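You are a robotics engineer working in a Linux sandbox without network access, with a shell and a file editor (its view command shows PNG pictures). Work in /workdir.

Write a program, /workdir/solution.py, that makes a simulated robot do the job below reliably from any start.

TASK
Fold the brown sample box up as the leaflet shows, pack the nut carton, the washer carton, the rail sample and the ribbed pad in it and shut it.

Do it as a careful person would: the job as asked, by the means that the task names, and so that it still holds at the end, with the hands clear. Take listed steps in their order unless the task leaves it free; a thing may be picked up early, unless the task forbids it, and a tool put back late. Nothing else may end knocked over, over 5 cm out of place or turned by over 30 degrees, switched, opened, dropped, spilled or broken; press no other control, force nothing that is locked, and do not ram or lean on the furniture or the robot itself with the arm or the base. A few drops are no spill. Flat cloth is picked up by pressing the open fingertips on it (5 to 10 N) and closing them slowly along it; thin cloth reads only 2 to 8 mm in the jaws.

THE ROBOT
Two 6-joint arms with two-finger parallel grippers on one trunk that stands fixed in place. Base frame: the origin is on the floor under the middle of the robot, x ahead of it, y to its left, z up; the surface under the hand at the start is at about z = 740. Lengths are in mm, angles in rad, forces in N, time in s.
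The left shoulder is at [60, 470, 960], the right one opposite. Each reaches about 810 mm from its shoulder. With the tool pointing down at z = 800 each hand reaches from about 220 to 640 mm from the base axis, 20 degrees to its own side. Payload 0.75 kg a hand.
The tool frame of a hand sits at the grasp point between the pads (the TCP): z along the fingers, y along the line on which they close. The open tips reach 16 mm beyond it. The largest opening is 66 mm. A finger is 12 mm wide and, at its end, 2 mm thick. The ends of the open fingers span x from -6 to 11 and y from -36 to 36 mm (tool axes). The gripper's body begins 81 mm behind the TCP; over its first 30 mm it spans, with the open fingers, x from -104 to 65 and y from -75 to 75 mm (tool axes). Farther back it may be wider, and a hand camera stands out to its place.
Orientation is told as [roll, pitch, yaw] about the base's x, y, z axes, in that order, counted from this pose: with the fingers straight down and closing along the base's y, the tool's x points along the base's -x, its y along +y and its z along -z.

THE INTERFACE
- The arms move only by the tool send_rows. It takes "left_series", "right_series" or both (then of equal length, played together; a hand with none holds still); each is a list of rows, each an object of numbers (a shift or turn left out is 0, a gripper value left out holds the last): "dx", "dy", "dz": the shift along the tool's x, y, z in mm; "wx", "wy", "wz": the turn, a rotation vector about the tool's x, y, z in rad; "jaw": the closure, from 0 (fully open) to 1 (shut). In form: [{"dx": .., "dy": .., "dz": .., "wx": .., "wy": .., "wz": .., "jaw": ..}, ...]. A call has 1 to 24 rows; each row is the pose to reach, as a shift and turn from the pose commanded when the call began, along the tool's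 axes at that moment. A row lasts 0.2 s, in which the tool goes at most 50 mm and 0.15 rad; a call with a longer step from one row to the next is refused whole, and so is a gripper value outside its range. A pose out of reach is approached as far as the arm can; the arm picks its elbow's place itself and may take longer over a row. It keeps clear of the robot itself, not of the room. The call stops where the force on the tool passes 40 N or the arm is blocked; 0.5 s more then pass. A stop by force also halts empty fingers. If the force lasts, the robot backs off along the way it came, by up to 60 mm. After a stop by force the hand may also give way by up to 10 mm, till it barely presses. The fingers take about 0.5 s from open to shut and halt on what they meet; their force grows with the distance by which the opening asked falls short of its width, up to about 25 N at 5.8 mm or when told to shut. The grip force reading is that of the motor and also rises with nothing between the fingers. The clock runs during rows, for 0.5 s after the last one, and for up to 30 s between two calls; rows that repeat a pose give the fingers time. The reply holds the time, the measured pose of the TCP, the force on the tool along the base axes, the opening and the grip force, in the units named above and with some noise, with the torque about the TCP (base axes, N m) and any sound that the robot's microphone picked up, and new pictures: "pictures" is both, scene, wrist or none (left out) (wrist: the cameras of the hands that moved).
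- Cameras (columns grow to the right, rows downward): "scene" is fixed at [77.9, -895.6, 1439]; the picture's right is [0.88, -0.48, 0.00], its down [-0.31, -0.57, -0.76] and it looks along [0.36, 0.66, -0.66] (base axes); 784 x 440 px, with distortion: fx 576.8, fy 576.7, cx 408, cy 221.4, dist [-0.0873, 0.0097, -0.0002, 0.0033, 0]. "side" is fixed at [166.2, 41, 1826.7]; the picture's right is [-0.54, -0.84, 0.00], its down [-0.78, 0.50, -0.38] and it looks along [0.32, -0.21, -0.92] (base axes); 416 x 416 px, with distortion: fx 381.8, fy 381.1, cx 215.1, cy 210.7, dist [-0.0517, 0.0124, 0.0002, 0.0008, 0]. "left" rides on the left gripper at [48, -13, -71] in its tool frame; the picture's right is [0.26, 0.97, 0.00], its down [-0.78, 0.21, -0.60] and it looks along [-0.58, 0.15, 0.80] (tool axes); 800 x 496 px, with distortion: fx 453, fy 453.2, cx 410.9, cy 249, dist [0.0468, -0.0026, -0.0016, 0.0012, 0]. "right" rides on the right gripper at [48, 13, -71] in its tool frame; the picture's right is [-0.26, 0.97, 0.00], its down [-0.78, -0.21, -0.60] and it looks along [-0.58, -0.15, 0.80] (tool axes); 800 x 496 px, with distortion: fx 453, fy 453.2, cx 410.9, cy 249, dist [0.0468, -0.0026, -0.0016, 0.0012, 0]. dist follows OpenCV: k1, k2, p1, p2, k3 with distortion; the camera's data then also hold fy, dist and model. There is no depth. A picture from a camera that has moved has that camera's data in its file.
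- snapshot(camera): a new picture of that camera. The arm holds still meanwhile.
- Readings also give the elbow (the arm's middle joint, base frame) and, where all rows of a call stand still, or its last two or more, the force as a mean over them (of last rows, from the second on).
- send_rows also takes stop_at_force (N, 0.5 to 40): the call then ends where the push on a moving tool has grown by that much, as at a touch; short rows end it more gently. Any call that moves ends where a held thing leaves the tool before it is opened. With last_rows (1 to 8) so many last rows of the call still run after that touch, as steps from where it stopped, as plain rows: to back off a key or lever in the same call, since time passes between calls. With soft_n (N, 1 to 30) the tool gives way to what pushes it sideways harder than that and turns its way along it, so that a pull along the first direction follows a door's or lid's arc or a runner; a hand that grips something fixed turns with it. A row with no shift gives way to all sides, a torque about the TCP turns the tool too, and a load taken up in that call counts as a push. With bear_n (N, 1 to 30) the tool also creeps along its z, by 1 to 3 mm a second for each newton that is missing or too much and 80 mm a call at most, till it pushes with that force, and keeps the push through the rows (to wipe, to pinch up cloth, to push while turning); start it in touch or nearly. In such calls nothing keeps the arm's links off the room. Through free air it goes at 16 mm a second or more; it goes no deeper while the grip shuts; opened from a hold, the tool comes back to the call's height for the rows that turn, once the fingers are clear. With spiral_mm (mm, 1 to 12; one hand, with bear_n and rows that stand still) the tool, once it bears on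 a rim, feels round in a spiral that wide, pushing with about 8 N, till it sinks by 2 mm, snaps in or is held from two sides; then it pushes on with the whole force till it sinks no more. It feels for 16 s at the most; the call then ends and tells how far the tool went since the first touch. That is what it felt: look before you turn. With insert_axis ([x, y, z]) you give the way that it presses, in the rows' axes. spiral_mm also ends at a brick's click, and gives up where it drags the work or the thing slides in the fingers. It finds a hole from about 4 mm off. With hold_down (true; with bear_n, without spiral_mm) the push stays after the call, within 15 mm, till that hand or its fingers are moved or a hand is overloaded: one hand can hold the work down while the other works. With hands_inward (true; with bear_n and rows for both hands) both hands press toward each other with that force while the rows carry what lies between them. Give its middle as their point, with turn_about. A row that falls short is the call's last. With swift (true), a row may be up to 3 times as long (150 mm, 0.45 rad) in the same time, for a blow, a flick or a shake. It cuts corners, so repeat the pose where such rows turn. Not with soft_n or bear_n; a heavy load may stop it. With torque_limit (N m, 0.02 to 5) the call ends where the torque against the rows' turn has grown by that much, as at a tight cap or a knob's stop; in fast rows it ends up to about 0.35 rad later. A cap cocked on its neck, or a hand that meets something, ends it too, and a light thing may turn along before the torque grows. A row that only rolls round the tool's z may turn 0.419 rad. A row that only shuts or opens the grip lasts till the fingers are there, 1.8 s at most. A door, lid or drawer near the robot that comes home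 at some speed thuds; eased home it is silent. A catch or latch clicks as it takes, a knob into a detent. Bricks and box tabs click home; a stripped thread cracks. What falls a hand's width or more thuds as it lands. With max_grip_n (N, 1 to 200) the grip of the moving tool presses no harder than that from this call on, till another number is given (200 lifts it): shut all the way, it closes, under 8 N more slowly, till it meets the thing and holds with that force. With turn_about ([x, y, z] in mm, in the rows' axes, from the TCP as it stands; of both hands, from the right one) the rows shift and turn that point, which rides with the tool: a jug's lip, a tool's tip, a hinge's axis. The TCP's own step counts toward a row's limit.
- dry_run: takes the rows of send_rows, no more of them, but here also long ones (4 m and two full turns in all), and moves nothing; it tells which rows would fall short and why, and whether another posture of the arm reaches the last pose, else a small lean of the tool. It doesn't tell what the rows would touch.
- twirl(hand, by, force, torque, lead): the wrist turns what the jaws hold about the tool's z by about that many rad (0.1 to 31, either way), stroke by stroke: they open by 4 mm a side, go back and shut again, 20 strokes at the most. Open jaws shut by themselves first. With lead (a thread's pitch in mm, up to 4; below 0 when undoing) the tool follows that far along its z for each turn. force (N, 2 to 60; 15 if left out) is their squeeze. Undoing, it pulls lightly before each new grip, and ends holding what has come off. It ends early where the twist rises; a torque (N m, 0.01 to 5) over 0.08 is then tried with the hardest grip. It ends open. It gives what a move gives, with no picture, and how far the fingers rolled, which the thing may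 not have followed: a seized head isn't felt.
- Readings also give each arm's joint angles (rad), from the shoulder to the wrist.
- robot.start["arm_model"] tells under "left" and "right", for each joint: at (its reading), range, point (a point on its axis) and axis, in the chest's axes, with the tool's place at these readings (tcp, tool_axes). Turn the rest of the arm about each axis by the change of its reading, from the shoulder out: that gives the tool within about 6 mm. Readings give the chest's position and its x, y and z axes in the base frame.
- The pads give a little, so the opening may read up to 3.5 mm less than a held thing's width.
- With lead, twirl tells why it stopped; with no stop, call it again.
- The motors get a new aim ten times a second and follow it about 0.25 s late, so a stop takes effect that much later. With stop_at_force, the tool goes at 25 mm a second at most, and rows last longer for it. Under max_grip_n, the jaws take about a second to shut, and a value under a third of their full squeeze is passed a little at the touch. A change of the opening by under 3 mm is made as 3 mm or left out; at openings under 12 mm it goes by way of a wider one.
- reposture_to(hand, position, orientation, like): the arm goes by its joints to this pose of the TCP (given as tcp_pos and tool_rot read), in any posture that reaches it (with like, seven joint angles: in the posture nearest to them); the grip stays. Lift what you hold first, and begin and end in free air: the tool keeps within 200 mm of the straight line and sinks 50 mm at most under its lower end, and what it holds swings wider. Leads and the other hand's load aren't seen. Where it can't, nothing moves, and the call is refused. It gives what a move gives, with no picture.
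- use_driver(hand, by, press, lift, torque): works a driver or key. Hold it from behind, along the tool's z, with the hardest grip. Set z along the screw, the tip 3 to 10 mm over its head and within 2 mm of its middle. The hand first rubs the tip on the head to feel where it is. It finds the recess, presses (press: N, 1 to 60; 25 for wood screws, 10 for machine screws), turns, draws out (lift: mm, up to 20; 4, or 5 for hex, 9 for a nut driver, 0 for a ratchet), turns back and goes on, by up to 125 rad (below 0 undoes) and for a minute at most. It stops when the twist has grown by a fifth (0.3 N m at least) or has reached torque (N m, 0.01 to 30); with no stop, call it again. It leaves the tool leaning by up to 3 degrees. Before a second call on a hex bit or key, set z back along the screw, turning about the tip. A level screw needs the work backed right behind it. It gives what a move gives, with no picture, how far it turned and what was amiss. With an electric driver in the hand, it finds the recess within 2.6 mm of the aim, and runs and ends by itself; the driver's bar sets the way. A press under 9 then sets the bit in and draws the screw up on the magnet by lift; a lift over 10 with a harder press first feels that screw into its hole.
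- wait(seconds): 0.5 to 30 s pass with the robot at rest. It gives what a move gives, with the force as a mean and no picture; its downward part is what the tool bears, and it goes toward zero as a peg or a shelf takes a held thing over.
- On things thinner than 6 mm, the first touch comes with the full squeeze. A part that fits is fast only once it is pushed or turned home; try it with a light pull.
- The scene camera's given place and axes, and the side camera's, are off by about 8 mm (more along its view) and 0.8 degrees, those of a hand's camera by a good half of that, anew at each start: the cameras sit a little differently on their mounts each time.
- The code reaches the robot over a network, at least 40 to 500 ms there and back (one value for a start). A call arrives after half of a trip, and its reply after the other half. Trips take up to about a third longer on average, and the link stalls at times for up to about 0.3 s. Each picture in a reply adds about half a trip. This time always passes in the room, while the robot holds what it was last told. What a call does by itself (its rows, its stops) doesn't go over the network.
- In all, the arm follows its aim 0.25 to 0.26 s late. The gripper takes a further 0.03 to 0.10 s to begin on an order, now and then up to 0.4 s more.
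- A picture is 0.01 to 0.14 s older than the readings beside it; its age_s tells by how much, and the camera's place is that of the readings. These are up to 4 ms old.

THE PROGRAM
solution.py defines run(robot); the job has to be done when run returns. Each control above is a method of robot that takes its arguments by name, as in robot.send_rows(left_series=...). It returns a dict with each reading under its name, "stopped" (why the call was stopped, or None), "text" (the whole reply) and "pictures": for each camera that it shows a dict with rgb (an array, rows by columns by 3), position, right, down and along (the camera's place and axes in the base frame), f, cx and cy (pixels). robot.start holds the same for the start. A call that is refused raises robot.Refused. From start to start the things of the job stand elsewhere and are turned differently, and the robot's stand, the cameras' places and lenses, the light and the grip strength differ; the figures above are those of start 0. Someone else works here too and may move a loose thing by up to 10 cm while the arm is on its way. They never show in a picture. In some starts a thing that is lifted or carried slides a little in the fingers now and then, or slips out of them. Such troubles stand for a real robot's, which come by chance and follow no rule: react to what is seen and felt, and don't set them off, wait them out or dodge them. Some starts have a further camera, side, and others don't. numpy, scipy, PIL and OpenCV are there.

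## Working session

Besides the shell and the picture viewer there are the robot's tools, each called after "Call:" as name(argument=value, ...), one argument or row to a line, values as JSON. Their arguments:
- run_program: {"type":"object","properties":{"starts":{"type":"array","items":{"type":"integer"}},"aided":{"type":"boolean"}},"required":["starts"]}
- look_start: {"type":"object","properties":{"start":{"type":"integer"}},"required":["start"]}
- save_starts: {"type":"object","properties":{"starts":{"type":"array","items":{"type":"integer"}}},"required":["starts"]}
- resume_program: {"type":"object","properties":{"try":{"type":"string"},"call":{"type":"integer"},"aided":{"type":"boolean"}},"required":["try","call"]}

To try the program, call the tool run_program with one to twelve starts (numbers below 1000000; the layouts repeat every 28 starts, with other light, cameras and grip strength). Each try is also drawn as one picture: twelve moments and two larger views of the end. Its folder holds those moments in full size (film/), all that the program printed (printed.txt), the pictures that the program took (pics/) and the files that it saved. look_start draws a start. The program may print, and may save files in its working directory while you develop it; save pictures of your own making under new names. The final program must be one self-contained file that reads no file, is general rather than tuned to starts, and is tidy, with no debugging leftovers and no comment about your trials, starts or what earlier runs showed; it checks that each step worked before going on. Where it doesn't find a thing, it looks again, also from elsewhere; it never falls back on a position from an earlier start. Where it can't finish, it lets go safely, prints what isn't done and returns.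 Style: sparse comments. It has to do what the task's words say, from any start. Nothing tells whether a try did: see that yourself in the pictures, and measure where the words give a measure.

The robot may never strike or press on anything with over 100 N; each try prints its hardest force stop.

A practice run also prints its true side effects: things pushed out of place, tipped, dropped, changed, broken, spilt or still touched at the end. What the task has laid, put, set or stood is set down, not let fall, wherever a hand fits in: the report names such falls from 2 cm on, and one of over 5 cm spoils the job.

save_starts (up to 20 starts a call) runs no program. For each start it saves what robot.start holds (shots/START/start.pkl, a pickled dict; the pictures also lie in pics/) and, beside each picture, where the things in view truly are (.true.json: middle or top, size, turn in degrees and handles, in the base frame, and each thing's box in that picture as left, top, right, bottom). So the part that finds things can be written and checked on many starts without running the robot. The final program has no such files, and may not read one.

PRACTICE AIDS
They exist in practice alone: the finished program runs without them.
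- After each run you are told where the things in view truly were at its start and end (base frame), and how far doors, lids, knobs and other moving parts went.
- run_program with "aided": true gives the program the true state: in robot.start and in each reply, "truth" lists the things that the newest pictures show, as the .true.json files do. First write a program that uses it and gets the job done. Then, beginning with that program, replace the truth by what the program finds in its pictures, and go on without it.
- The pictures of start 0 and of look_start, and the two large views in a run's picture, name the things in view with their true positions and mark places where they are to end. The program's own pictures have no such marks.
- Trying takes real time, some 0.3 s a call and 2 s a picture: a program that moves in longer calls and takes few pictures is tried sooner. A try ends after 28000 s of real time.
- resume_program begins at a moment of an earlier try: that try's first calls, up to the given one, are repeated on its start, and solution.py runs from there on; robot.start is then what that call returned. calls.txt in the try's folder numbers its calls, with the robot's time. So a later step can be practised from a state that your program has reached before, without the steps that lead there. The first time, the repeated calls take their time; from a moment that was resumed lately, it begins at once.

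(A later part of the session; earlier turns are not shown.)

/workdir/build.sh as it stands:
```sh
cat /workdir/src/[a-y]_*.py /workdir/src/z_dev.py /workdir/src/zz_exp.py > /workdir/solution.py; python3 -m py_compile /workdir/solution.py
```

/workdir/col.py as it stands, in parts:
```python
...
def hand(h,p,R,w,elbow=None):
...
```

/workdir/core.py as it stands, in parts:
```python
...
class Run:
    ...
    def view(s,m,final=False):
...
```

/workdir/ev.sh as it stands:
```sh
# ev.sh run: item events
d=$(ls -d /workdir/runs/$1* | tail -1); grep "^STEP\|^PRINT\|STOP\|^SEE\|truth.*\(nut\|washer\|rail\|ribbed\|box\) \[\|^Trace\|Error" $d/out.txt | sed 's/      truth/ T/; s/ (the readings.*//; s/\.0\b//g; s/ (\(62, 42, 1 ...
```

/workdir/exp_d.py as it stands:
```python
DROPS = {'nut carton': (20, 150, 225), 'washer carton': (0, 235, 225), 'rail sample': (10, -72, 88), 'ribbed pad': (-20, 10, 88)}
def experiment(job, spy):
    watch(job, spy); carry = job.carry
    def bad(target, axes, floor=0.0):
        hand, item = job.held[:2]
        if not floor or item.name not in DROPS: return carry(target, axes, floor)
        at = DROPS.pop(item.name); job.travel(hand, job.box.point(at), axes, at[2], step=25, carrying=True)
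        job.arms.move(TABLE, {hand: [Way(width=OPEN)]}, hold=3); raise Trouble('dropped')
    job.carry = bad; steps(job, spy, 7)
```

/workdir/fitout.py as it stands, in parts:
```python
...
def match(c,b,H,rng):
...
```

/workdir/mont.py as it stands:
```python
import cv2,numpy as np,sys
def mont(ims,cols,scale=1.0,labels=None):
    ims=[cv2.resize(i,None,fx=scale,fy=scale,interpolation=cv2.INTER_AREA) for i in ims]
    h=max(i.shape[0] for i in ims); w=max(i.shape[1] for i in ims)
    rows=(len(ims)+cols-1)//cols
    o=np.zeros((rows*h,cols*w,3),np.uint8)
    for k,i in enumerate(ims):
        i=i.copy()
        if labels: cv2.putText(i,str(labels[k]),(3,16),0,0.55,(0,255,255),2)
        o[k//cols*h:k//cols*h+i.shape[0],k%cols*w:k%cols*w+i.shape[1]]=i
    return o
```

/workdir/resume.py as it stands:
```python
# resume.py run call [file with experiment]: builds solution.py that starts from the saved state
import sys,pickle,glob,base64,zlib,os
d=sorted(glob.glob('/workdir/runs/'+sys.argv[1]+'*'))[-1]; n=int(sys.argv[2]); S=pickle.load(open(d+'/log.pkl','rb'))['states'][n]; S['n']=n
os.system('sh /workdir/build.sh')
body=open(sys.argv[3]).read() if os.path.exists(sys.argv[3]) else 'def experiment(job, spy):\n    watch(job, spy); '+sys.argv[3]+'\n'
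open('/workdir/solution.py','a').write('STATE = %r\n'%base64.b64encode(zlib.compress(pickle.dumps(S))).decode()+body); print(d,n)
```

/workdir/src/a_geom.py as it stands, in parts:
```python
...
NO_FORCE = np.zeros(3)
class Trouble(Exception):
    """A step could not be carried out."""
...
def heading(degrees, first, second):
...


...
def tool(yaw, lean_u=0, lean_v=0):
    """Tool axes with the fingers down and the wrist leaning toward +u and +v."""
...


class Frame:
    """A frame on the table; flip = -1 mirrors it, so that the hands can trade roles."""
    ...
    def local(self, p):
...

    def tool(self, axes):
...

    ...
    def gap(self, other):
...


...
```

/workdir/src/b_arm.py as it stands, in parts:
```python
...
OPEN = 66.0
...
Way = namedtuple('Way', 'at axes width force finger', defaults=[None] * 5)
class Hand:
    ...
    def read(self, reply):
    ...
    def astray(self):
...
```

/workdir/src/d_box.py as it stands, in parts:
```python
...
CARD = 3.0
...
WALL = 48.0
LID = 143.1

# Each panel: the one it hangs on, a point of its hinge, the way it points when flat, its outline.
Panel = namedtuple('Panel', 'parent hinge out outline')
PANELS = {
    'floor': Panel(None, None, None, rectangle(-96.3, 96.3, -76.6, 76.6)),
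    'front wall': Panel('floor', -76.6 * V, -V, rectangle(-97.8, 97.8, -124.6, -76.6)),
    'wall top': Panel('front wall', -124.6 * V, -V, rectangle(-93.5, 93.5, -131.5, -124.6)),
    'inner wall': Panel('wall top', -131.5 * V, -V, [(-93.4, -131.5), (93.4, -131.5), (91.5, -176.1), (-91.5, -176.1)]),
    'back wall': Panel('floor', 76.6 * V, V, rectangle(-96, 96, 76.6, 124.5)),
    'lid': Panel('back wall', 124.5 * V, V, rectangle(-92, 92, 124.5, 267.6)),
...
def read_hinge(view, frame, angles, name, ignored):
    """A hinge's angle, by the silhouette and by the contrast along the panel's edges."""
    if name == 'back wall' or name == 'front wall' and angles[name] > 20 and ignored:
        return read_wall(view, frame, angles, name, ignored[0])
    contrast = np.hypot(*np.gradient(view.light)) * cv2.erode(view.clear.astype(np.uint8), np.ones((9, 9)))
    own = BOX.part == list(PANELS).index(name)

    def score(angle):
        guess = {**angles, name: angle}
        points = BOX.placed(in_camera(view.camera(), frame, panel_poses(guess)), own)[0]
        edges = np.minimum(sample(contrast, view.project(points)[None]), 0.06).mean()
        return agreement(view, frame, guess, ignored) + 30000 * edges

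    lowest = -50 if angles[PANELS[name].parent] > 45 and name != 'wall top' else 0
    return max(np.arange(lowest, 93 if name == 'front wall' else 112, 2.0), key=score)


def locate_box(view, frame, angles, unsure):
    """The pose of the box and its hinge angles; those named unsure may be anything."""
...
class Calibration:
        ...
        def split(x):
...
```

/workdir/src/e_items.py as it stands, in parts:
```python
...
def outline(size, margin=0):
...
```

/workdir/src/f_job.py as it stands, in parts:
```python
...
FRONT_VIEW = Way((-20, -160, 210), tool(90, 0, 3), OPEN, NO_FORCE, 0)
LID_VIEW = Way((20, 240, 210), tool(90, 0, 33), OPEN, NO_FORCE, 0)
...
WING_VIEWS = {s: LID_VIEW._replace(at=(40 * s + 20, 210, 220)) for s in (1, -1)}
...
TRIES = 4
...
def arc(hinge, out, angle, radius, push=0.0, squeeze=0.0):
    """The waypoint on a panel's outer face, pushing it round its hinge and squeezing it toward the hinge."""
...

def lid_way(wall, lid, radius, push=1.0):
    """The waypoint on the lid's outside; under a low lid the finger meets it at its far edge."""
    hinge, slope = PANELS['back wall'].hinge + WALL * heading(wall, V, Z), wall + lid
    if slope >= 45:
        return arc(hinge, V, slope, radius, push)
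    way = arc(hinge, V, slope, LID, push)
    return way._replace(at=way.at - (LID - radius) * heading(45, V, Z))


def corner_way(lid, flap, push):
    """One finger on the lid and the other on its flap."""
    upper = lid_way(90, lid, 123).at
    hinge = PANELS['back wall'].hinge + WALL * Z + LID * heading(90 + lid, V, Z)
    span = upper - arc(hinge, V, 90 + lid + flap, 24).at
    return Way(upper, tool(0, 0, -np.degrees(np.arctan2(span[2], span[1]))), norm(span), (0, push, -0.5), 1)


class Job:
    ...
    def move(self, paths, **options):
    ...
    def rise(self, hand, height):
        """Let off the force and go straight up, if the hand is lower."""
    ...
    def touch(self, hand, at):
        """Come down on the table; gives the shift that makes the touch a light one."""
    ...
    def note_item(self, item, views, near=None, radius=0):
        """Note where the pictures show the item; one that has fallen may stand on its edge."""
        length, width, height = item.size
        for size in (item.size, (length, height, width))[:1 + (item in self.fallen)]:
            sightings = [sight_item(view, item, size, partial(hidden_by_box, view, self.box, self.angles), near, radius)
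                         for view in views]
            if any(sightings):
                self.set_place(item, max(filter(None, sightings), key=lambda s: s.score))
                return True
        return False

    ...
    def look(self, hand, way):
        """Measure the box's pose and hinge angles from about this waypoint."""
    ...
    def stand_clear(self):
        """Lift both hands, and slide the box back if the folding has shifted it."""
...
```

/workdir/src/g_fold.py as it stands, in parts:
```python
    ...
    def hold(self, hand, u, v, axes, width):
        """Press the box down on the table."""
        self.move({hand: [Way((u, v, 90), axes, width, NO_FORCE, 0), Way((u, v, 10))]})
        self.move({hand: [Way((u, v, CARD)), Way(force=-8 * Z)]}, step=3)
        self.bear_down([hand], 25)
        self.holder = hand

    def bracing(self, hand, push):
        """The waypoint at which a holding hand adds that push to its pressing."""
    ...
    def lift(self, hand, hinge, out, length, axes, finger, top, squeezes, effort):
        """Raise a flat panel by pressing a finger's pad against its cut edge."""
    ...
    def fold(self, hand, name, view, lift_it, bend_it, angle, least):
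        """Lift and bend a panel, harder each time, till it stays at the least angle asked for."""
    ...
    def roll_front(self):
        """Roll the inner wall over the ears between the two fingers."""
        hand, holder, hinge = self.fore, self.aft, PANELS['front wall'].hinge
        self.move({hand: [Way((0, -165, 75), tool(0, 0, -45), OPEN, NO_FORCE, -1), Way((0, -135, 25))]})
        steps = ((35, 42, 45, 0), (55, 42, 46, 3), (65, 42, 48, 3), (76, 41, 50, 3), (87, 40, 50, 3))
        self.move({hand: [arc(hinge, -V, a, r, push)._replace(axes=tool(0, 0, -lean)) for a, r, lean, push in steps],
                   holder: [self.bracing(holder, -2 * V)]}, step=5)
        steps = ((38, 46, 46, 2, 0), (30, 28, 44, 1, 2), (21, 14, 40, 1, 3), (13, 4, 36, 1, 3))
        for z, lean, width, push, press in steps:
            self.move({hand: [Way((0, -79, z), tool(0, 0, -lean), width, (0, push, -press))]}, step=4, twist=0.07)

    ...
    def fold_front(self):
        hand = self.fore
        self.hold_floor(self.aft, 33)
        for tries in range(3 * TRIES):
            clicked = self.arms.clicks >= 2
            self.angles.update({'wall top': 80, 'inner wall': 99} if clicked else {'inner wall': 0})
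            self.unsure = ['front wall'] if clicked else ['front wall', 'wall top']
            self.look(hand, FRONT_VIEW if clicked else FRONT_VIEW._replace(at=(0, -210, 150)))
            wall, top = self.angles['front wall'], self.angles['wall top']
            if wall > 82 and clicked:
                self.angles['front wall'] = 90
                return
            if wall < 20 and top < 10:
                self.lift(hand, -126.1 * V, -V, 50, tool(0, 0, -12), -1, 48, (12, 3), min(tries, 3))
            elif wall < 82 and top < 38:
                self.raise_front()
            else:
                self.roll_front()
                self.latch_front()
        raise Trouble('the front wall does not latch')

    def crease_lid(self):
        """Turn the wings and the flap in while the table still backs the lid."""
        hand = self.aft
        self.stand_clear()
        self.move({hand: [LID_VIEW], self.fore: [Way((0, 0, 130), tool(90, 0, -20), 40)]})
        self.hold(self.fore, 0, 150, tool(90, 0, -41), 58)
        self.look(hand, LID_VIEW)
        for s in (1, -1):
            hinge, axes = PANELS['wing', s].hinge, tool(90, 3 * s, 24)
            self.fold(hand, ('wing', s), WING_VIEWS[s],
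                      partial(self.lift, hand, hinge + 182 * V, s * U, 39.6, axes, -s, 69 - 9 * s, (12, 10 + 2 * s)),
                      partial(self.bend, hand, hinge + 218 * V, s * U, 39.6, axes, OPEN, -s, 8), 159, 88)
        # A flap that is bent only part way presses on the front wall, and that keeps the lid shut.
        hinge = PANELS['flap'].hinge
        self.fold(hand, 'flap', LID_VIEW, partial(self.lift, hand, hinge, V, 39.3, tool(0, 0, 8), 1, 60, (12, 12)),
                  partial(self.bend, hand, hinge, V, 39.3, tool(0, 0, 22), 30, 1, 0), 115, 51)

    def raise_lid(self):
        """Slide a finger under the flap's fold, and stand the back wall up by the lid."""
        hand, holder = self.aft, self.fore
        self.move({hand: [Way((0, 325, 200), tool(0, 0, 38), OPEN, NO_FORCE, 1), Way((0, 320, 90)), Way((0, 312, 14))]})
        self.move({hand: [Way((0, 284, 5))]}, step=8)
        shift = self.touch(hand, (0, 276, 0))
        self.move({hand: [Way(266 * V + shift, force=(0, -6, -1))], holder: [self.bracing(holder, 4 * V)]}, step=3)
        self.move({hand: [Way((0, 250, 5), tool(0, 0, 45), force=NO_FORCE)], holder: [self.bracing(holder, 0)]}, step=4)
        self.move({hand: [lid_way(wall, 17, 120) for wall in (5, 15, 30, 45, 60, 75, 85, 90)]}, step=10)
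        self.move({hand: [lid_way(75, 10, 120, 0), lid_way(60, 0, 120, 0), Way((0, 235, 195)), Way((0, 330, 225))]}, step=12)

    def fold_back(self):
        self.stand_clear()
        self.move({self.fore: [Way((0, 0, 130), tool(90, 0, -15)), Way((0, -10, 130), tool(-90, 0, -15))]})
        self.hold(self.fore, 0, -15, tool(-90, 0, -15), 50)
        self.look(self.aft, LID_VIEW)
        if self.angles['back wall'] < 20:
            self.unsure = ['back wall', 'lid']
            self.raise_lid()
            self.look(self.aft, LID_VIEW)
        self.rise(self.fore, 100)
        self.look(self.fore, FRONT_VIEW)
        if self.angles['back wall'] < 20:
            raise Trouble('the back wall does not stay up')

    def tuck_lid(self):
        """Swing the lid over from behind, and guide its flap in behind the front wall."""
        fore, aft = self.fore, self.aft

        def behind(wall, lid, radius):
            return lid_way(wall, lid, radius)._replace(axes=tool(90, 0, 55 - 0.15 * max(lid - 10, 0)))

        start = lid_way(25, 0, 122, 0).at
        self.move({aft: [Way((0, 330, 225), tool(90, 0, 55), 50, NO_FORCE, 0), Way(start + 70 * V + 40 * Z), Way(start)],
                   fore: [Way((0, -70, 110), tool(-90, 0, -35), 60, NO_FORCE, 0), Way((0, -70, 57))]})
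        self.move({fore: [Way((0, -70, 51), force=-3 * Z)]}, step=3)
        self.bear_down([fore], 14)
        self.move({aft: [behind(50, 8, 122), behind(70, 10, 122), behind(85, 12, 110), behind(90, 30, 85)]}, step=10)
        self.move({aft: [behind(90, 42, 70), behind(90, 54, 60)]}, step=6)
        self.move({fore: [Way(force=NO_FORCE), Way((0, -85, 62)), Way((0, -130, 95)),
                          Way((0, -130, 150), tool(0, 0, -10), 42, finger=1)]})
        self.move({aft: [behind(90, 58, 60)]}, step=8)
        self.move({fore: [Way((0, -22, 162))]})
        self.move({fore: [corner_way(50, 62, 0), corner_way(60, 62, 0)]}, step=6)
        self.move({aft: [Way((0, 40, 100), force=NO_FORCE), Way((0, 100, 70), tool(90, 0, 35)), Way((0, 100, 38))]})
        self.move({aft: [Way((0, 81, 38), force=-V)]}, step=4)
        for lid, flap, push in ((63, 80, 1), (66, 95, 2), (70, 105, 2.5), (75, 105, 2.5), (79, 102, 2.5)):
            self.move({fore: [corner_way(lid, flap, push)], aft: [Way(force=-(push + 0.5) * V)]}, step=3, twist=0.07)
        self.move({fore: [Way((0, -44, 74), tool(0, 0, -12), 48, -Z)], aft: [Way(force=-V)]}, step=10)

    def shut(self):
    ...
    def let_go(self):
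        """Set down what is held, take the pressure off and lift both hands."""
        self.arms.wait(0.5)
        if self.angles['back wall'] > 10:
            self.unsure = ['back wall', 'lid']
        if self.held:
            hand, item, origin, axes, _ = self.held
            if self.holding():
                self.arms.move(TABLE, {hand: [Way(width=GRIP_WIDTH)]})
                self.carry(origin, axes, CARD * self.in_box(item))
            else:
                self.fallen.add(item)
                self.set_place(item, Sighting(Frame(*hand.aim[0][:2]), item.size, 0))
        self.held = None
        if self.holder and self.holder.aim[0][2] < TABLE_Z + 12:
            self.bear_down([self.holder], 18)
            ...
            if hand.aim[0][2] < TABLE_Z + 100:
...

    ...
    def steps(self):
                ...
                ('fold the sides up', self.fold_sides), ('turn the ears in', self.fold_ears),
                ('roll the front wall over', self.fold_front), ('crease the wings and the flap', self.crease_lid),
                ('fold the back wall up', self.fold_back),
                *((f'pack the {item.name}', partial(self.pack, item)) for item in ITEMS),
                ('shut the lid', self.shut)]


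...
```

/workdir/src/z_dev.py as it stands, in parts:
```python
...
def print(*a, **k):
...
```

```bash
cd /workdir && cat core.py | head -40; cat > t27.py <<'EOF'
from core import *
import re
res={}
for pre in sys.argv[1:]:
  for d in sorted(glob.glob('/workdir/runs/'+pre+'*')):
    r=Run(d.split('/')[-1]); raised=False
    for l in open(d+'/out.txt'):
        if 'raise_front' in l: raised=True
        m=re.match(r'LOOK (\d+)',l)
        if m and raised:
            M=[x for x in r.meta if x['n']==int(m[1])][0]; v=r.view(M); f=Frame(*M['box'])
            T={k[17:]:x.get('now') for k,x in M['things'].items()}
            for inner in (0,9):
                st=locate_box(v,f,{**M['angles'],'inner wall':inner},['front wall','wall top'])
                res.setdefault(inner,[]).append([*f.local(st[0].origin)[:2],st[1]['front wall']-T['front wall'],st[1]['wall top']-T['wall top']] if st else [np.nan]*4)
            break
for k,a in res.items():
    a=np.array(a); print(k,'mean',np.nanmean(a,0).round(1),'min',np.nanmin(a,0).round(1),'max',np.nanmax(a,0).round(1),np.isnan(a[:,0]).sum()); print('   v',a[:,1].round().astype(int).tolist())
EOF
python3 t27.py 061 064 067 069
```

```text
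import glob,json,pickle,sys,time,os
exec(''.join(open(f).read() for f in sorted(glob.glob('/workdir/src/[a-y]_*.py'))))
from mont import mont
np.set_printoptions(precision=2,suppress=True,linewidth=200)
def loadpic(path):
    c=json.load(open(path[:-4]+'.json')); c['rgb']=cv2.imread(path)[:,:,::-1].copy(); return c
class Dummy:
    def __init__(s,st): s.start=pickle.load(open(f'/workdir/shots/{st}/start.pkl','rb'))
def classes(v):
    im=v.rgb[...,::-1].astype(np.uint8).copy(); o=im.copy()
    o[v.table]=(0,160,0); o[v.card]=(0,120,220); o[~v.clear]=o[~v.clear]//2+np.array([90,0,0],np.uint8)
    return o[::-1,::-1]
class Run:
    def __init__(s,pre):
        s.d=sorted(glob.glob(f'/workdir/runs/{pre}*'))[-1]; s.st=int(s.d.split('start')[1]); D=pickle.load(open(s.d+'/log.pkl','rb')); s.log,s.meta,s.final=D['log'],D['views'],D['final']
        s.arms=Arms(Dummy(s.st if os.path.exists(f'/workdir/shots/{s.st}') else 0))
    def view(s,m,final=False):
        if isinstance(m,int): m=[x for x in s.meta if x['n']==m][0]
        h=getattr(s.arms,m['hand']); h.opening=m['opening']; h.green=m['green']; h.offsets,h.mount_error=s.final[h.name] if final else (m['offsets'],m['mount_error'])
        v=View(h,loadpic([f for f in sorted(glob.glob(s.d+'/pics/*.png'),key=lambda f:int(os.path.basename(f).split('_')[0])) if '/000_' not in f][[x['n'] for x in s.meta].index(m['n'])-len(s.meta)])); v.m=m; return v
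def bgr(v,g=.8): return (255*(np.asarray(v.lens['rgb'])[::-1,::-1,::-1]/255)**g).astype(np.uint8)
0 mean [ 0.7 -1.8  4.7  9.6] min [-0.5 -6.9 -0.4 -1.2] max [ 2.2  1.5 15.4 15.3] 0
   v [-3, -3, 1, 0, -3, 1, 0, -3, -2, 1, -5, -4, -2, -6, -2, 0, -7, -1, -2, -4, 1, 1, 0]
9 mean [0.2 0.8 0.5 2. ] min [-0.5 -5.8 -3.2 -4.4] max [ 1.2  3.7 11.7  6.7] 0
   v [2, 1, 2, 1, -3, 2, 1, 1, 1, 1, 2, 2, 2, -6, 1, 4, -4, 0, 2, 1, 1, 1, 1]
```

```bash
cd /workdir && python3 - <<'EOF'
p='src/g_fold.py'; s=open(p).read()
old=s[s.index("            clicked = self.arms.clicks >= 2\n"):s.index("            wall, top = self.angles['front wall'], self.angles['wall top']")]
new='''            clicked, raised, before = self.arms.clicks >= 2, self.angles['front wall'] > 20, self.box
            self.angles.update({'wall top': 80, 'inner wall': 99} if clicked else {'inner wall': 9 * raised})
            self.unsure = ['front wall'] if clicked else ['front wall', 'wall top']
            self.look(hand, FRONT_VIEW if clicked else FRONT_VIEW._replace(at=(0, -210, 150)))
            # A half-raised wall blurs the fit, and the other hand has held the box still.
            if tries and raised and not clicked and norm(before.gap(self.box)[:2]) < 9:
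                self.box = before
'''
s=s.replace(old,new)
s=s.replace('''                   holder: [self.bracing(holder, -2 * V)]}, step=5)
        steps = ((38, 46''','''                   holder: [self.bracing(holder, -2 * V)]}, step=5)
        if hand.astray() > 6.5:
            raise Trouble('the finger has slid up the front wall')
        steps = ((38, 46''')
open(p,'w').write(s)
EOF
sed -n 118,172p src/g_fold.py | grep -n "astray\|raised"; python3 t25.py 'roll_front|latch_front|raise_front|lift|bend|push_ear|raise_lid|tuck_lid|shut|grip|set_down|touch|hold' 069 2>/dev/null | head -0; T=27 python3 t25.py '.*' 064 067 069
```

```text
9:        if hand.astray() > 6.5:
35:            clicked, raised, before = self.arms.clicks >= 2, self.angles['front wall'] > 20, self.box
36:            self.angles.update({'wall top': 80, 'inner wall': 99} if clicked else {'inner wall': 9 * raised})
39:            # A half-raised wall blurs the fit, and the other hand has held the box still.
40:            if tries and raised and not clicked and norm(before.gap(self.box)[:2]) < 9:
064_start156 112l:24/33 194l:28/27 195l:27/11 238l:31/25 268l:31/24 269l:6/28
064_start157 128l:30/34 129l:29/21 255l:32/28
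064_start161 134l:26/34 149l:22/32 216l:26/28 217l:28/13 256l:23/27 257l:20/28 271l:29/33 286l:27/28
064_start162 59l:27/26 187l:32/32 188l:21/30 202l:27/29 217l:29/27
064_start163 130l:30/30 131l:28/19 280l:29/22 295l:25/32 296l:5/30
064_start164 109l:23/32 191l:25/29 235l:29/25 250l:30/23 252l:11/32 253r:7/33 254l:9/32 256b:2/31 257b:8/30 258b:11/30 260b:10/28 261l:8/28
064_start167 59l:29/31 74l:21/28 141l:27/27 186l:23/28 187l:20/27 201l:25/30 216l:27/24
067_start201 99l:30/18 100l:28/20 122b:21/28 192r:24/31 221l:26/27 251l:24/29 252l:7/27
067_start203 106l:28/25 240l:32/33 241l:20/29 270l:27/32 271l:8/28
069_start220 109l:28/33 110l:27/19 231l:30/26 261l:25/30 262l:8/28
069_start221 203p:27/25 217l:30/27 218l:30/11 283l:34/30 284l:23/28
069_start222 91l:29/34 92l:27/20 173l:27/25 230l:11/29 231r:6/28 232l:10/27 234b:4/27 267r:14/29
069_start223 59l:27/27 141l:29/28 142l:29/7 189l:31/27 204l:26/27 219l:28/30 220l:5/29
069_start224 125t:23/27 245l:31/30 246l:18/27 260l:27/23 275l:27/24
069_start225 117l:26/34 207l:23/28 260l:28/21 275l:30/22 283l:30/27
069_start226 196r:23/30 239l:33/27 254l:29/24 255l:27/22
069_start227 59l:31/18 60l:29/21 74l:27/24 185l:27/24
```

```bash
cd /workdir && sed -i "1s/.*/DROPS = {'nut carton': (40, 20, 100), 'washer carton': (-40, 330, 120), 'rail sample': (10, -72, 88), 'ribbed pad': (-20, 10, 88)}/" exp_d.py && python3 resume.py 064_start156 303 exp_d.py
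```

```text
/workdir/runs/064_start156 303
```

Call:
resume_program(
  try="064_start156",
  call=303,
  aided=true,
)

```text
start 156: the program ran to its end; ended at 1551 s after 456 calls; force stops 0; side effects: sb pad was dropped, not set down; sb nuts was dropped, not set down; nut carton was let fall 8 cm into its place; ribbed pad was let fall 5 cm into its place; picture: runs/070_start156/film.png
truly, at the start (base frame, mm): brown sample box middle [376.0, -80.0, 741.0], turned 31.0 degrees; nut carton middle [307.0, 253.0, 749.0], turned -50.0 degrees; brown sample box inside top [375.0, -79.0, 743.0], turned 31.0 degrees; washer carton middle [523.0, 269.0, 749.0], turned 98.0 degrees; rail sample middle [304.0, -340.0, 750.0], turned -142.0 degrees; ribbed pad middle [540.0, -375.0, 749.0], turned -171.0 degrees; brown sample box lid middle [274.0, 87.0, 741.0], turned to -0.0 degrees (shut 90.0, open 0.0); brown sample box back wall middle [324.0, 6.0, 741.0], turned to -0.0 degrees (shut 90.0, open 0.0); brown sample box lid flap middle [227.0, 165.0, 741.0], turned to 0.0 degrees (shut 90.0, open 0.0); brown sample box left lid wing middle [179.0, 33.0, 741.0], turned to 0.0 degrees (shut 90.0, open 0.0); brown sample box left side middle [273.0, -143.0, 741.0], turned to 0.0 degrees (shut 90.0, open 0.0); brown sample box right lid wing middle [367.0, 147.0, 741.0], turned to 0.0 degrees (shut 90.0, open 0.0); brown sample box left front ear middle [326.0, -231.0, 741.0], turned to -0.0 degrees (shut 90.0, open 0.0); brown sample box left back ear middle [221.0, -57.0, 741.0], turned to 0.0 degrees (shut 90.0, open 0.0); brown sample box front wall middle [429.0, -167.0, 741.0], turned to -0.0 degrees (shut 90.0, open 0.0); brown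 sample box right back ear middle [427.0, 68.0, 741.0], turned to 0.0 degrees (shut 90.0, open 0.0)
truly, at the end (base frame, mm): brown sample box middle [414.0, -30.0, 741.0], turned -8.0 degrees; nut carton middle [462.0, -21.0, 752.0], turned -98.0 degrees; brown sample box inside top [414.0, -29.0, 743.0], turned -8.0 degrees; washer carton middle [376.0, 5.0, 752.0], turned 81.0 degrees; rail sample middle [416.0, -15.0, 753.0], turned -95.0 degrees; ribbed pad middle [391.0, -20.0, 772.0], turned -98.0 degrees; locking pin middle [368.0, 505.0, 755.0], turned -90.0 degrees; locking pin middle [368.0, 565.0, 755.0], turned -90.0 degrees; pin rest middle [365.0, 535.0, 748.0], turned -90.0 degrees; post cap middle [470.0, 495.0, 750.0], turned -90.0 degrees; post cap middle [470.0, 575.0, 750.0], turned -90.0 degrees; pipe saddle middle [545.0, 495.0, 755.0], turned -90.0 degrees; pipe saddle middle [545.0, 575.0, 755.0], turned -90.0 degrees; brown sample box wall top middle [404.0, -103.0, 790.0], turned to 80.9 degrees (shut 90.0, open 0.0); trestle foot middle [450.0, 800.0, 767.0], turned -90.0 degrees; brown sample box front wall middle [403.0, -107.0, 766.0], turned to 89.5 degrees (shut 90.0, open 0.0)
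truly, parts that move: brown sample box lid turns from 90 (shut) to 0 (open) degrees: -0 at the start, -0 to 1.5 on the way, 0.9 at the end; brown sample box back wall turns from 90 (shut) to 0 (open) degrees: -0 at the start, -0 to 36.4 on the way, 34.3 at the end; brown sample box lid flap turns from 90 (shut) to 0 (open) degrees: 0 at the start, 0 to 58.8 on the way, 58.7 at the end; brown sample box left lid wing turns from 90 (shut) to 0 (open) degrees: 0 at the start, 0 to 95.5 on the way, 95.5 at the end; brown sample box left side turns from 90 (shut) to 0 (open) degrees: 0 at the start, 0 to 89.5 on the way, 89.4 at the end; brown sample box right lid wing turns from 90 (shut) to 0 (open) degrees: 0 at the start, 0 to 92.9 on the way, 92.9 at the end; brown sample box left front ear turns from 90 (shut) to 0 (open) degrees: -0 at the start, -0 to 89.6 on the way, 89.6 at the end; brown sample box left back ear turns from 90 (shut) to 0 (open) degrees: 0 at the start, 0 to 89.5 on the way, 89.4 at the end
pack the nut carton: dropped
pack the washer carton: dropped
pack the rail sample: stopped in row 4 (right hand): the held thing left the tool; the commanded pose is now the measured one
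pack the rail sample: dropped
pack the ribbed pad: dropped
pack the ribbed pad: the ribbed pad could not be approached
pack the ribbed pad: the ribbed pad could not be approached
pack the ribbed pad: the ribbed pad could not be approached
Not done pack the ribbed pad
```

```bash
cd /workdir && sh ev.sh 070_start156 120 | uniq | awk '/False/{c++; if(c>4) next} {print}' | head -52
```

```text
 T box [412, -36, 741] -7/0, nut [366, 350, 749] -80/0, washer [575, 296, 749] 98/0, rail [304, -340, 750] -142/0, ribbe
STEP 7 pack the nut 303
SEE 308 nut [373.4 345.4] 99 2.91 [366, 350, 749] -80
SEE 310 nut [373.5 345.1] 99 2.93 [366, 350, 749] -80
 T nut [364, 349, 750] -80/0
 T nut [363, 350, 787] -80/0
 T nut [459, -16, 968] -95/10, right side=89
 T nut [458, -16, 846] -95/10
 T nut [459, -16, 752] -96/0
PRINT pack the nut: dropped
SEE 326 nut [462.8 -23.1] 83 2.87 [459, -16, 752] -96
SEE 329 nut [461.  -22.2] 83 2.81 [459, -16, 752] -96
 T box [412, -35, 741] -7/0
 T box [412, -36, 741] -7/0, nut [459, -15, 790] -96/0
 T nut [460, -26, 834] -98/1
 T nut [460, -26, 779] -97/1
 T nut [459, -27, 761] -97/1
 T box [413, -35, 741] -7/0, nut [461, -26, 752] -97/0
 T nut [461, -25, 752] -97/0
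SEE 342 nut [463.  -31.6] 82 2.85 [461, -25, 752] -97
STEP 8 pack the washer 342
SEE 346 washer [581.1 285.1] 97 2.91 [575, 296, 749] 98
SEE 348 washer [581.  284.9] 97 2.92 [575, 296, 749] 98
 T washer [574, 295, 750] 98/0
 T washer [572, 296, 787] 98/0
 T washer [410, 299, 863] 83/0
 T washer [410, 299, 749] 83/0
PRINT pack the washer: dropped
SEE 363 washer [418.2 291.6] 82 2.84 [410, 299, 749] 83
SEE 366 washer [417.  292.3] 82 2.85 [410, 299, 749] 83
SEE 368 washer [416.6 292.1] 83 2.88 [410, 299, 749] 83
 T washer [410, 299, 750] 82/0
 T washer [409, 301, 788] 83/0
 T washer [374, 3, 900] 82/1
 T washer [373, 4, 832] 82/1
 T washer [375, 1, 780] 82/1
 T washer [375, -1, 765] 82/1
 T washer [374, 0, 753] 82/1
 T washer [374, 0, 752] 82/0
SEE 382 washer [376.9  -4.2] 82 2.90 [374, 0, 752] 82
STEP 9 pack the rail 382
SEE 385 rail [ 303.2 -345.3] 38 2.79 [304, -340, 750] -142
SEE 387 rail [ 302.9 -344.3] 36 2.81 [304, -340, 750] -142
 T rail [303, -339, 750] -142/0
   STOP stopped in row 4 (right hand): the held thing left the tool; the commanded pose is now the measured 
 T rail [305, -342, 750] -135/0
PRINT pack the rail: stopped in row 4 (right hand): the held thing left the tool; the commanded pose is now the measured
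SEE 400 rail [ 305.1 -348.4] 40 2.86 [305, -342, 750] -135
SEE 403 rail [ 304.5 -347. ] 42 2.80 [305, -342, 750] -135
SEE 405 rail [ 304.2 -346.1] 42 2.77 [305, -342, 750] -135
 T rail [305, -342, 750] -137/0
 T rail [305, -342, 788] -136/0
```

```bash
cd /workdir && sh ev.sh 070_start156 120 | uniq | awk '/False/{c++; if(c>3) next} {print}' | sed -n 53,80p; grep -n "truth.*rail" runs/070_start156/out.txt | head -0; grep "^#3[89][0-9] \(grip\|approach\)" runs/070_start156/out.txt | cut -c1-110 | sed -n 1,6p
```

```text
 T rail [411, -109, 826] -96/0
 T rail [407, -138, 777] -96/49
PRINT pack the rail: dropped
SEE 420 rail [ 419.7 -139. ] 65 2.57 [407, -138, 777] -96
SEE 423 rail [ 414.7 -136.9] 73 2.64 [407, -138, 777] -96
SEE 425 rail [ 415.4 -136.1] 71 2.56 [407, -138, 777] -96
 T box [414, -31, 741] -8/0, nut [462, -21, 752] -98/0, washer [376, 5, 752] 82/0, rail [408, -137, 776] -98/45, back wa
 T box [414, -30, 741] -8/0, rail [410, -138, 775] -104/45
 T rail [411, -138, 814] -104/45
 T rail [414, -21, 854] -95/45
 T rail [415, -25, 804] -95/45
 T rail [415, -25, 789] -95/45
 T rail [415, -24, 777] -95/43
 T washer [376, 5, 752] 81/0, rail [415, -15, 753] -95/0
SEE 437 rail [417.4 -20.5] 84 2.86 [415, -15, 753] -95
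STEP 10 pack the ribbed 437
SEE 440 ribbed [ 537.5 -382.9] 9 2.90 [540, -375, 749] -171
SEE 442 ribbed [ 537.4 -382.6] 9 2.89 [540, -375, 749] -171
 T ribbed [540, -375, 788] -170/1
 T ribbed [391, -20, 827] -98/1
 T rail [416, -15, 753] -95/0, ribbed [391, -20, 772] -98/2
PRINT pack the ribbed: dropped
SEE 457 ribbed False [391, -20, 772] -98
SEE 459 ribbed False [391, -20, 772] -98
SEE 484 ribbed False [391, -20, 772] -98
SEE 488 ribbed [477.7 564.4] 68 (45, 18, 45) 2.59 [391, -20, 772] -98
SEE 525 ribbed [482.9 569.1] 4 (45, 18, 45) 2.49 [391, -20, 772] -98
SEE 528 ribbed [483.4 568.6] 29 (45, 18, 45) 2.43 [391, -20, 772] -98
#383 approach:1073 t=891.3 r [367. -51. 130.] lag [-1.3 -0.4 -1. ] w66.0
#386 approach:1079 t=897.4 r [ 279. -364.   58.] lag [-0.5  1.4 -0.3] w66.0
#388 grip:1103 t=901.2 r [ 303. -344.    8.] lag [-1.5  1.5 -0.3] w66.0
#389 grip:1104 t=903.8 r [ 303. -344.    8.] lag [-2.3  1.  -1.6] w19.4
#390 grip:1108 t=905.8 r [ 301. -343.   46.] lag [0. 0. 0.] w10.1
```

```bash
cd /workdir && python3 - <<'EOF'
p='src/f_job.py'; s=open(p).read()
s=s.replace('''        """Note where the pictures show the item; one that has fallen may stand on its edge."""
        length, width, height = item.size
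        for size in (item.size, (length, height, width))[:1 + (item in self.fallen)]:
''','''        """Note where the pictures show the item; near where it has fallen, it may stand on its edge."""
        length, width, height = item.size
        for size in (item.size, (length, height, width))[:1 + (item in self.fallen and near is not None)]:
''')
open(p,'w').write(s)
EOF
ls -t v | head -40 | tr '\n' ' '; ls v | grep -i "leaf\|lf" ; cat lf.py | head -20
```

```text
m.png m2.png a.png # lifts: per lift, felt forces in box axes and lags
import pickle,sys,glob,re,numpy as np
np.set_printoptions(precision=0,suppress=True)
for d in sorted(glob.glob('/workdir/runs/'+sys.argv[1]+'*')):
    D=pickle.load(open(d+'/log.pkl','rb')); L=D['log']; lines=open(d+'/out.txt').read().split('\n'); print('==',d[-12:])
    S=D['states'][max(D['states'])]; yaw,fl=S['box'][2:]; A=np.array([[np.cos(yaw),-np.sin(yaw),0],[np.sin(yaw),np.cos(yaw),0],[0,0,1]])*[1,fl,1]
    o=[]; last=None
    for i,l in enumerate(lines):
        m=re.match(r'#(\d+) (lift|touch):(\d+) t=\S+ ([lr]) (\[.*?\]) lag (\[.*?\])',l)
        if m and (m[2]=='lift' or o):
            n=int(m[1]); h={'l':'left','r':'right'}[m[4]]; F=np.array(L[n-1][h+'_ft_force'])@A; lag=np.array(m[6][1:-1].split(),float)
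            t=L[n-1].get('truth'); th=(t['things'] if isinstance(t,dict) else t) or []
            o.append(f"{m[5] if len(o) in (0,2) else ''}l{lag} F{F}")
        elif l.startswith('LOOK') and o:
            print(re.sub(r' +',' ',' '.join(o[1:4]).replace('.','').replace('[ ','[')),'=>',re.findall(r'(\S+=\S+\?)',l)[-1 if 'top' in l else 0]); o=[]
```

```bash
cd /workdir && python3 - <<'EOF'
import json,glob,cv2,numpy as np
# the survey picture in which the leaflet fills most
best=[]
for d in glob.glob('runs/069_start22[0-3]'):
    for f in sorted(glob.glob(d+'/pics/0[0-2]*_*t.png')):
        im=cv2.imread(f); h=cv2.cvtColor(im,cv2.COLOR_BGR2HSV)
        best.append((((h[...,1]<35)&(h[...,2]>130)).mean(),f))
print(sorted(best)[::-1][:6])
im=cv2.imread('start0/pics/000_scene.png'); print(im.shape)
EOF
grep -o '"name": "[a-z ]*leaflet[^}]*}' shots/0/pics/*scene.true.json shots/0/*/*.true.json 2>/dev/null | head -2 | cut -c1-400; ls shots/0 shots/0/pics
```

```text
[(np.float64(0.21576864919354838), 'runs/069_start222/pics/019_left.png'), (np.float64(0.18050403225806452), 'runs/069_start221/pics/013_right.png'), (np.float64(0.1775428427419355), 'runs/069_start222/pics/009_right.png'), (np.float64(0.17404485887096774), 'runs/069_start222/pics/022_left.png'), (np.float64(0.15983114919354838), 'runs/069_start222/pics/020_right.png'), (np.float64(0.15859879032258065), 'runs/069_start221/pics/009_right.png')]
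(440, 784, 3)
shots/0:
pics
start.pkl

shots/0/pics:
000_left.json
000_left.png
000_left.true.json
000_right.json
000_right.png
000_right.true.json
000_scene.json
000_scene.png
000_scene.true.json
000_side.json
000_side.png
000_side.true.json
```

```bash
cd /workdir && python3 - <<'EOF'
import cv2,numpy as np
a=cv2.imread('runs/069_start222/pics/019_left.png'); b=cv2.imread('runs/069_start221/pics/013_right.png')
cv2.imwrite('v/m.png', np.vstack([a[::-1,::-1],b[::-1,::-1]]))
EOF
```

```text
(no output)
```

View /workdir/v/m.png

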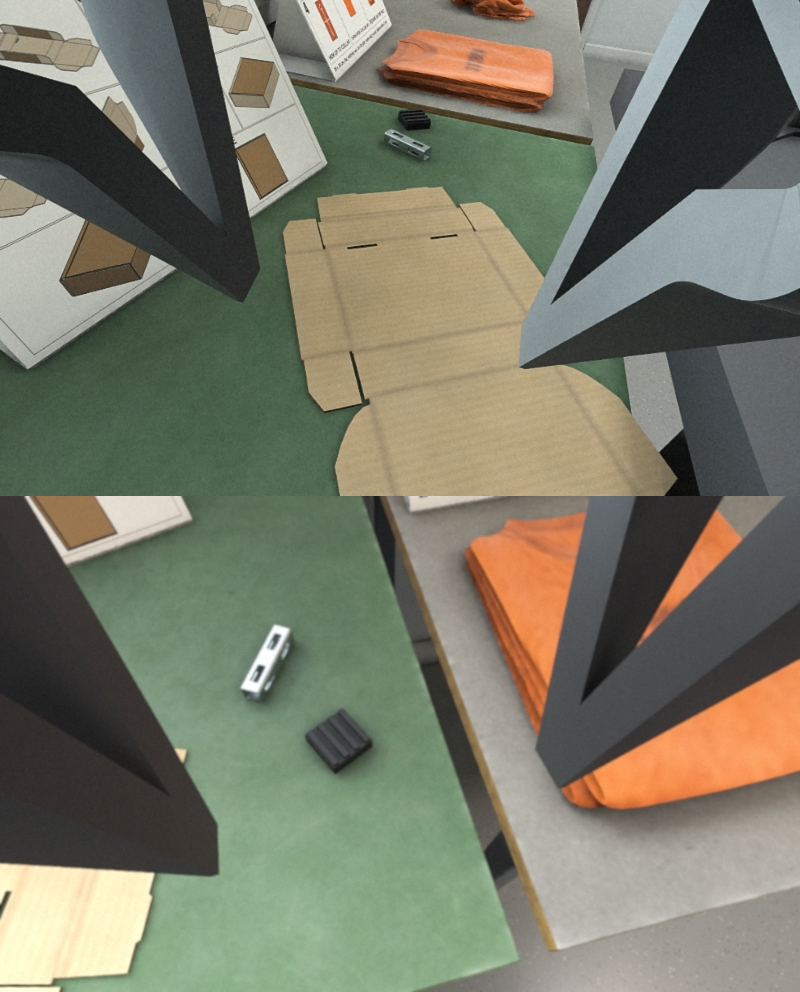

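```bash
cd /workdir && python3 - <<'EOF'
import glob,cv2,numpy as np
best=[]
for d in sorted(glob.glob('runs/00[0-4]*')):
    for f in sorted(glob.glob(d+'/pics/*t.png'))[:60]:
        im=cv2.imread(f); h=cv2.cvtColor(im,cv2.COLOR_BGR2HSV)
        best.append((round(float(((h[...,1]<40)&(h[...,2]>120)).mean()),2),f))
print(sorted(best)[::-1][:6])
ims=[cv2.imread(f)[::-1,::-1] for _,f in sorted(best)[::-1][:2]]
cv2.imwrite('v/m.png', np.vstack(ims))
EOF
```

```text
[(0.45, 'runs/003_start0/pics/002_right.png'), (0.34, 'runs/003_start0/pics/001_right.png'), (0.26, 'runs/004_start22/pics/053_right.png'), (0.24, 'runs/004_start24/pics/053_right.png'), (0.17, 'runs/004_start22/pics/052_right.png'), (0.16, 'runs/004_start24/pics/052_right.png')]
```

View /workdir/v/m.png

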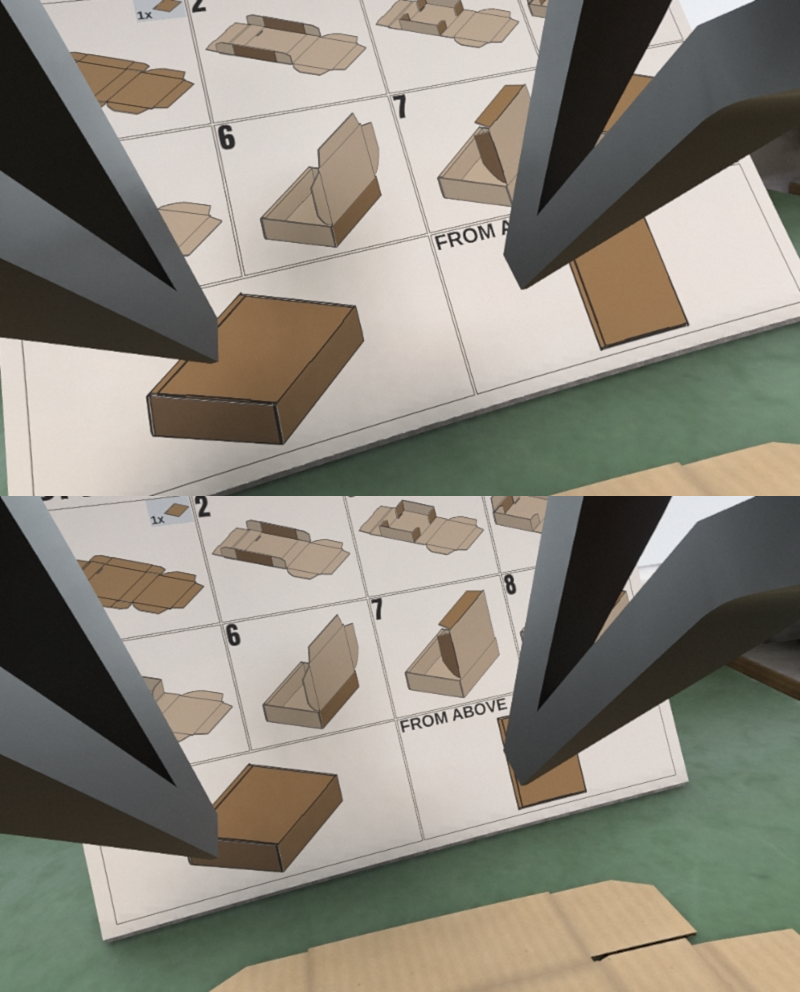

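```bash
cd /workdir && rm -rf src_bak7 && cp -r src src_bak7 && python3 - <<'EOF'
p='src/d_box.py'; s=open(p).read()
s=s.replace('''# Each panel: the one it hangs on, a point of its hinge, the way it points when flat, its outline.
''','''# Each panel: the one it hangs on, a point of its hinge, the way it points when flat, its outline.
# The floor and the back wall share a hinge on the table, and either may be the one that is raised.
''')
s=s.replace("'floor': Panel(None, None, None, rect","'floor': Panel(None, 76.6 * V, -V, rect")
s=s.replace("'back wall': Panel('floor', 76.6 * V","'back wall': Panel(None, 76.6 * V")
s=s.replace("lowest = -50 if angles[PANELS[name].parent] > 45","lowest = -50 if angles.get(PANELS[name].parent, 0) > 45")
open(p,'w').write(s)

p='src/f_job.py'; s=open(p).read()
old=s[s.index("def lid_way("):s.index("def corner_way(")]
new='''def lid_way(wall, lid, radius, push=1.0, length=LID):
    """The waypoint on the lid's outside; under a low lid the finger meets it at its far edge."""
    hinge, slope = PANELS['back wall'].hinge + WALL * heading(wall, V, Z), wall + lid
    if slope >= 45:
        return arc(hinge, V, slope, radius, push)
    way = arc(hinge, V, slope, length, push)
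    return way._replace(at=way.at - (length - radius) * heading(45, V, Z))


'''
s=s.replace(old,new); open(p,'w').write(s)

p='src/g_fold.py'; s=open(p).read()
s=s.replace('''        self.move({hand: [Way((u, v, 90), axes, width, NO_FORCE, 0), Way((u, v, 10))]})
        self.move({hand: [Way((u, v, CARD)), Way(force=-8 * Z)]}, step=3)
''','''        self.move({hand: [Way((u, v, 90), axes, width, NO_FORCE, 0), Way((u, v, 10))]})
        self.press(hand, u, v)

    def press(self, hand, u, v):
        self.move({hand: [Way((u, v, CARD)), Way(force=-8 * Z)]}, step=3)
''')
old=s[s.index("    def crease_lid(self):"):s.index("    def tuck_lid(self):")]
new='''    def raise_lid(self):
        """Slide a finger under the lid, and stand the back wall up by it."""
        hand, holder = self.aft, self.fore
        self.move({hand: [Way((0, 325, 200), tool(0, 0, 38), OPEN, NO_FORCE, 1), Way((0, 322, 90)),
                          Way((0, 319, 12), tool(0, 0, 45))]})
        shift = self.touch(hand, (0, 317, 0))
        self.move({hand: [Way((0, 316, 3) + shift, force=NO_FORCE), Way((0, 295, 3) + shift), Way((0, 262, 6))],
                   holder: [self.bracing(holder, 2 * V)]}, step=7)
        steps = ((12, 4), (20, 8), (30, 12), (45, 17), (60, 17), (75, 17), (85, 17), (90, 17))
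        self.move({hand: [lid_way(wall, lid, 125, length=LID + FLAP) for wall, lid in steps],
                   holder: [self.bracing(holder, 0)]}, step=10)
        self.move({hand: [lid_way(75, 10, 125, 0), lid_way(60, 0, 125, 0), Way((0, 245, 190)), Way((0, 330, 225))]}, step=12)

    def fold_back(self):
        fore, aft = self.fore, self.aft
        self.stand_clear()
        self.move({aft: [LID_VIEW], fore: [Way((0, -60, 130), tool(90, 0, -15)), Way((0, -10, 130), tool(-90, 0, -15))]})
        self.hold(fore, 0, -15, tool(-90, 0, -15), 50)
        for tries in range(2 * TRIES):
            self.look(aft, LID_VIEW)
            if self.angles['back wall'] > 20:
                return
            if self.angles['flap'] < 12:
                self.unsure = ['flap']
                self.lift(aft, PANELS['flap'].hinge, V, FLAP, tool(0, 0, 8), 1, 40, (12, 5), min(tries, 3))
            else:
                self.unsure = ['back wall', 'lid']
                self.raise_lid()
        raise Trouble('the back wall does not stay up')

    def rock(self, slopes):
        """Take the fore hand along the inside of the lid's swing."""
        hinge = PANELS['back wall'].hinge + CARD * Z
        self.move({self.fore: [Way(hinge + 73.4 * heading(a, V, Z), force=NO_FORCE) for a in slopes]}, step=5)

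    def fold_wings(self):
        """The light tray tips up while the lid is held down, so that the table backs the wings and the flap."""
        fore, aft = self.fore, self.aft
        self.rise(fore, 100)
        self.move({aft: [LID_VIEW], fore: [Way((0, -10, 130), tool(90, 0, -15), 58)]})
        if self.unsure:
            self.look(aft, LID_VIEW)
        self.move({fore: [Way((0, 70, 130), tool(90, 0, -41)), Way((0, 100, 85))]})
        self.rock((55, 42, 30, 20, 12, 5))
        self.press(fore, 0, 150)
        self.angles.update({'floor': self.angles['back wall'], 'back wall': 0, 'lid': 0})
        self.unsure = ['floor']
        self.look(aft, LID_VIEW)
        for s in (1, -1):
            hinge, axes = PANELS['wing', s].hinge, tool(90, 3 * s, 24)
            self.fold(aft, ('wing', s), WING_VIEWS[s],
                      partial(self.lift, aft, hinge + 182 * V, s * U, 39.6, axes, -s, 69 - 9 * s, (12, 10 + 2 * s)),
                      partial(self.bend, aft, hinge + 218 * V, s * U, 39.6, axes, OPEN, -s, 8), 159, 88)
        # A flap that is bent only part way presses on the front wall, and that keeps the lid shut.
        hinge = PANELS['flap'].hinge
        self.fold(aft, 'flap', LID_VIEW, partial(self.lift, aft, hinge, V, FLAP, tool(0, 0, 8), 1, 60, (12, 12)),
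                  partial(self.bend, aft, hinge, V, FLAP, tool(0, 0, 22), 30, 1, 0), 115, 51)
        self.move({aft: [Way((0, 330, 225))]})
        self.rock((0, 10, 20, 30, 42, 55))
        self.move({fore: [Way((0, 100, 85)), Way((0, 40, 130))]}, step=15)
        self.angles.update({'floor': 0, 'back wall': 35})
        self.unsure = ['back wall', 'lid']
        self.look(fore, FRONT_VIEW)

'''
s=s.replace(old,new)
s=s.replace('''('roll the front wall over', self.fold_front), ('crease the wings and the flap', self.crease_lid),
                ('fold the back wall up', self.fold_back),
''','''('roll the front wall over', self.fold_front), ('fold the back wall up', self.fold_back),
                ('turn the wings and the flap in', self.fold_wings),
''')
s=s.replace('''        if self.angles['back wall'] > 10:
            self.unsure = ['back wall', 'lid']
        if self.held:''','''        if self.angles['floor']:
            self.angles.update({'floor': 0, 'back wall': 35})
        if self.angles['back wall'] > 10:
            self.unsure = ['back wall', 'lid'] + [name for name in self.unsure if name in LID_PARTS]
        if self.held:''')
open(p,'w').write(s)
p='src/d_box.py'; s=open(p).read()
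s=s.replace("LID = 143.1\n","LID = 143.1\nFLAP = 39.3\nLID_PARTS = 'flap', ('wing', 1), ('wing', -1)\n"); open(p,'w').write(s)
EOF
grep -n "^STEP" runs/069_start222/out.txt; python3 resume.py 069_start222 202 "steps(job, spy, 5, 7)"
```

```text
2:STEP 0 find the box 0
15:STEP 1 slide the flat box within reach 20
74:STEP 2 fold the sides up 79
126:STEP 3 turn the ears in 118
185:STEP 4 roll the front wall over 162
243:STEP 5 crease the wings and the flap 202
314:STEP 6 fold the back wall up 254
342:STEP 7 pack the nut carton 278
373:STEP 8 pack the washer carton 300
404:STEP 9 pack the rail sample 321
433:STEP 10 pack the ribbed pad 339
461:STEP 11 shut the lid 357
/workdir/runs/069_start222 202
```

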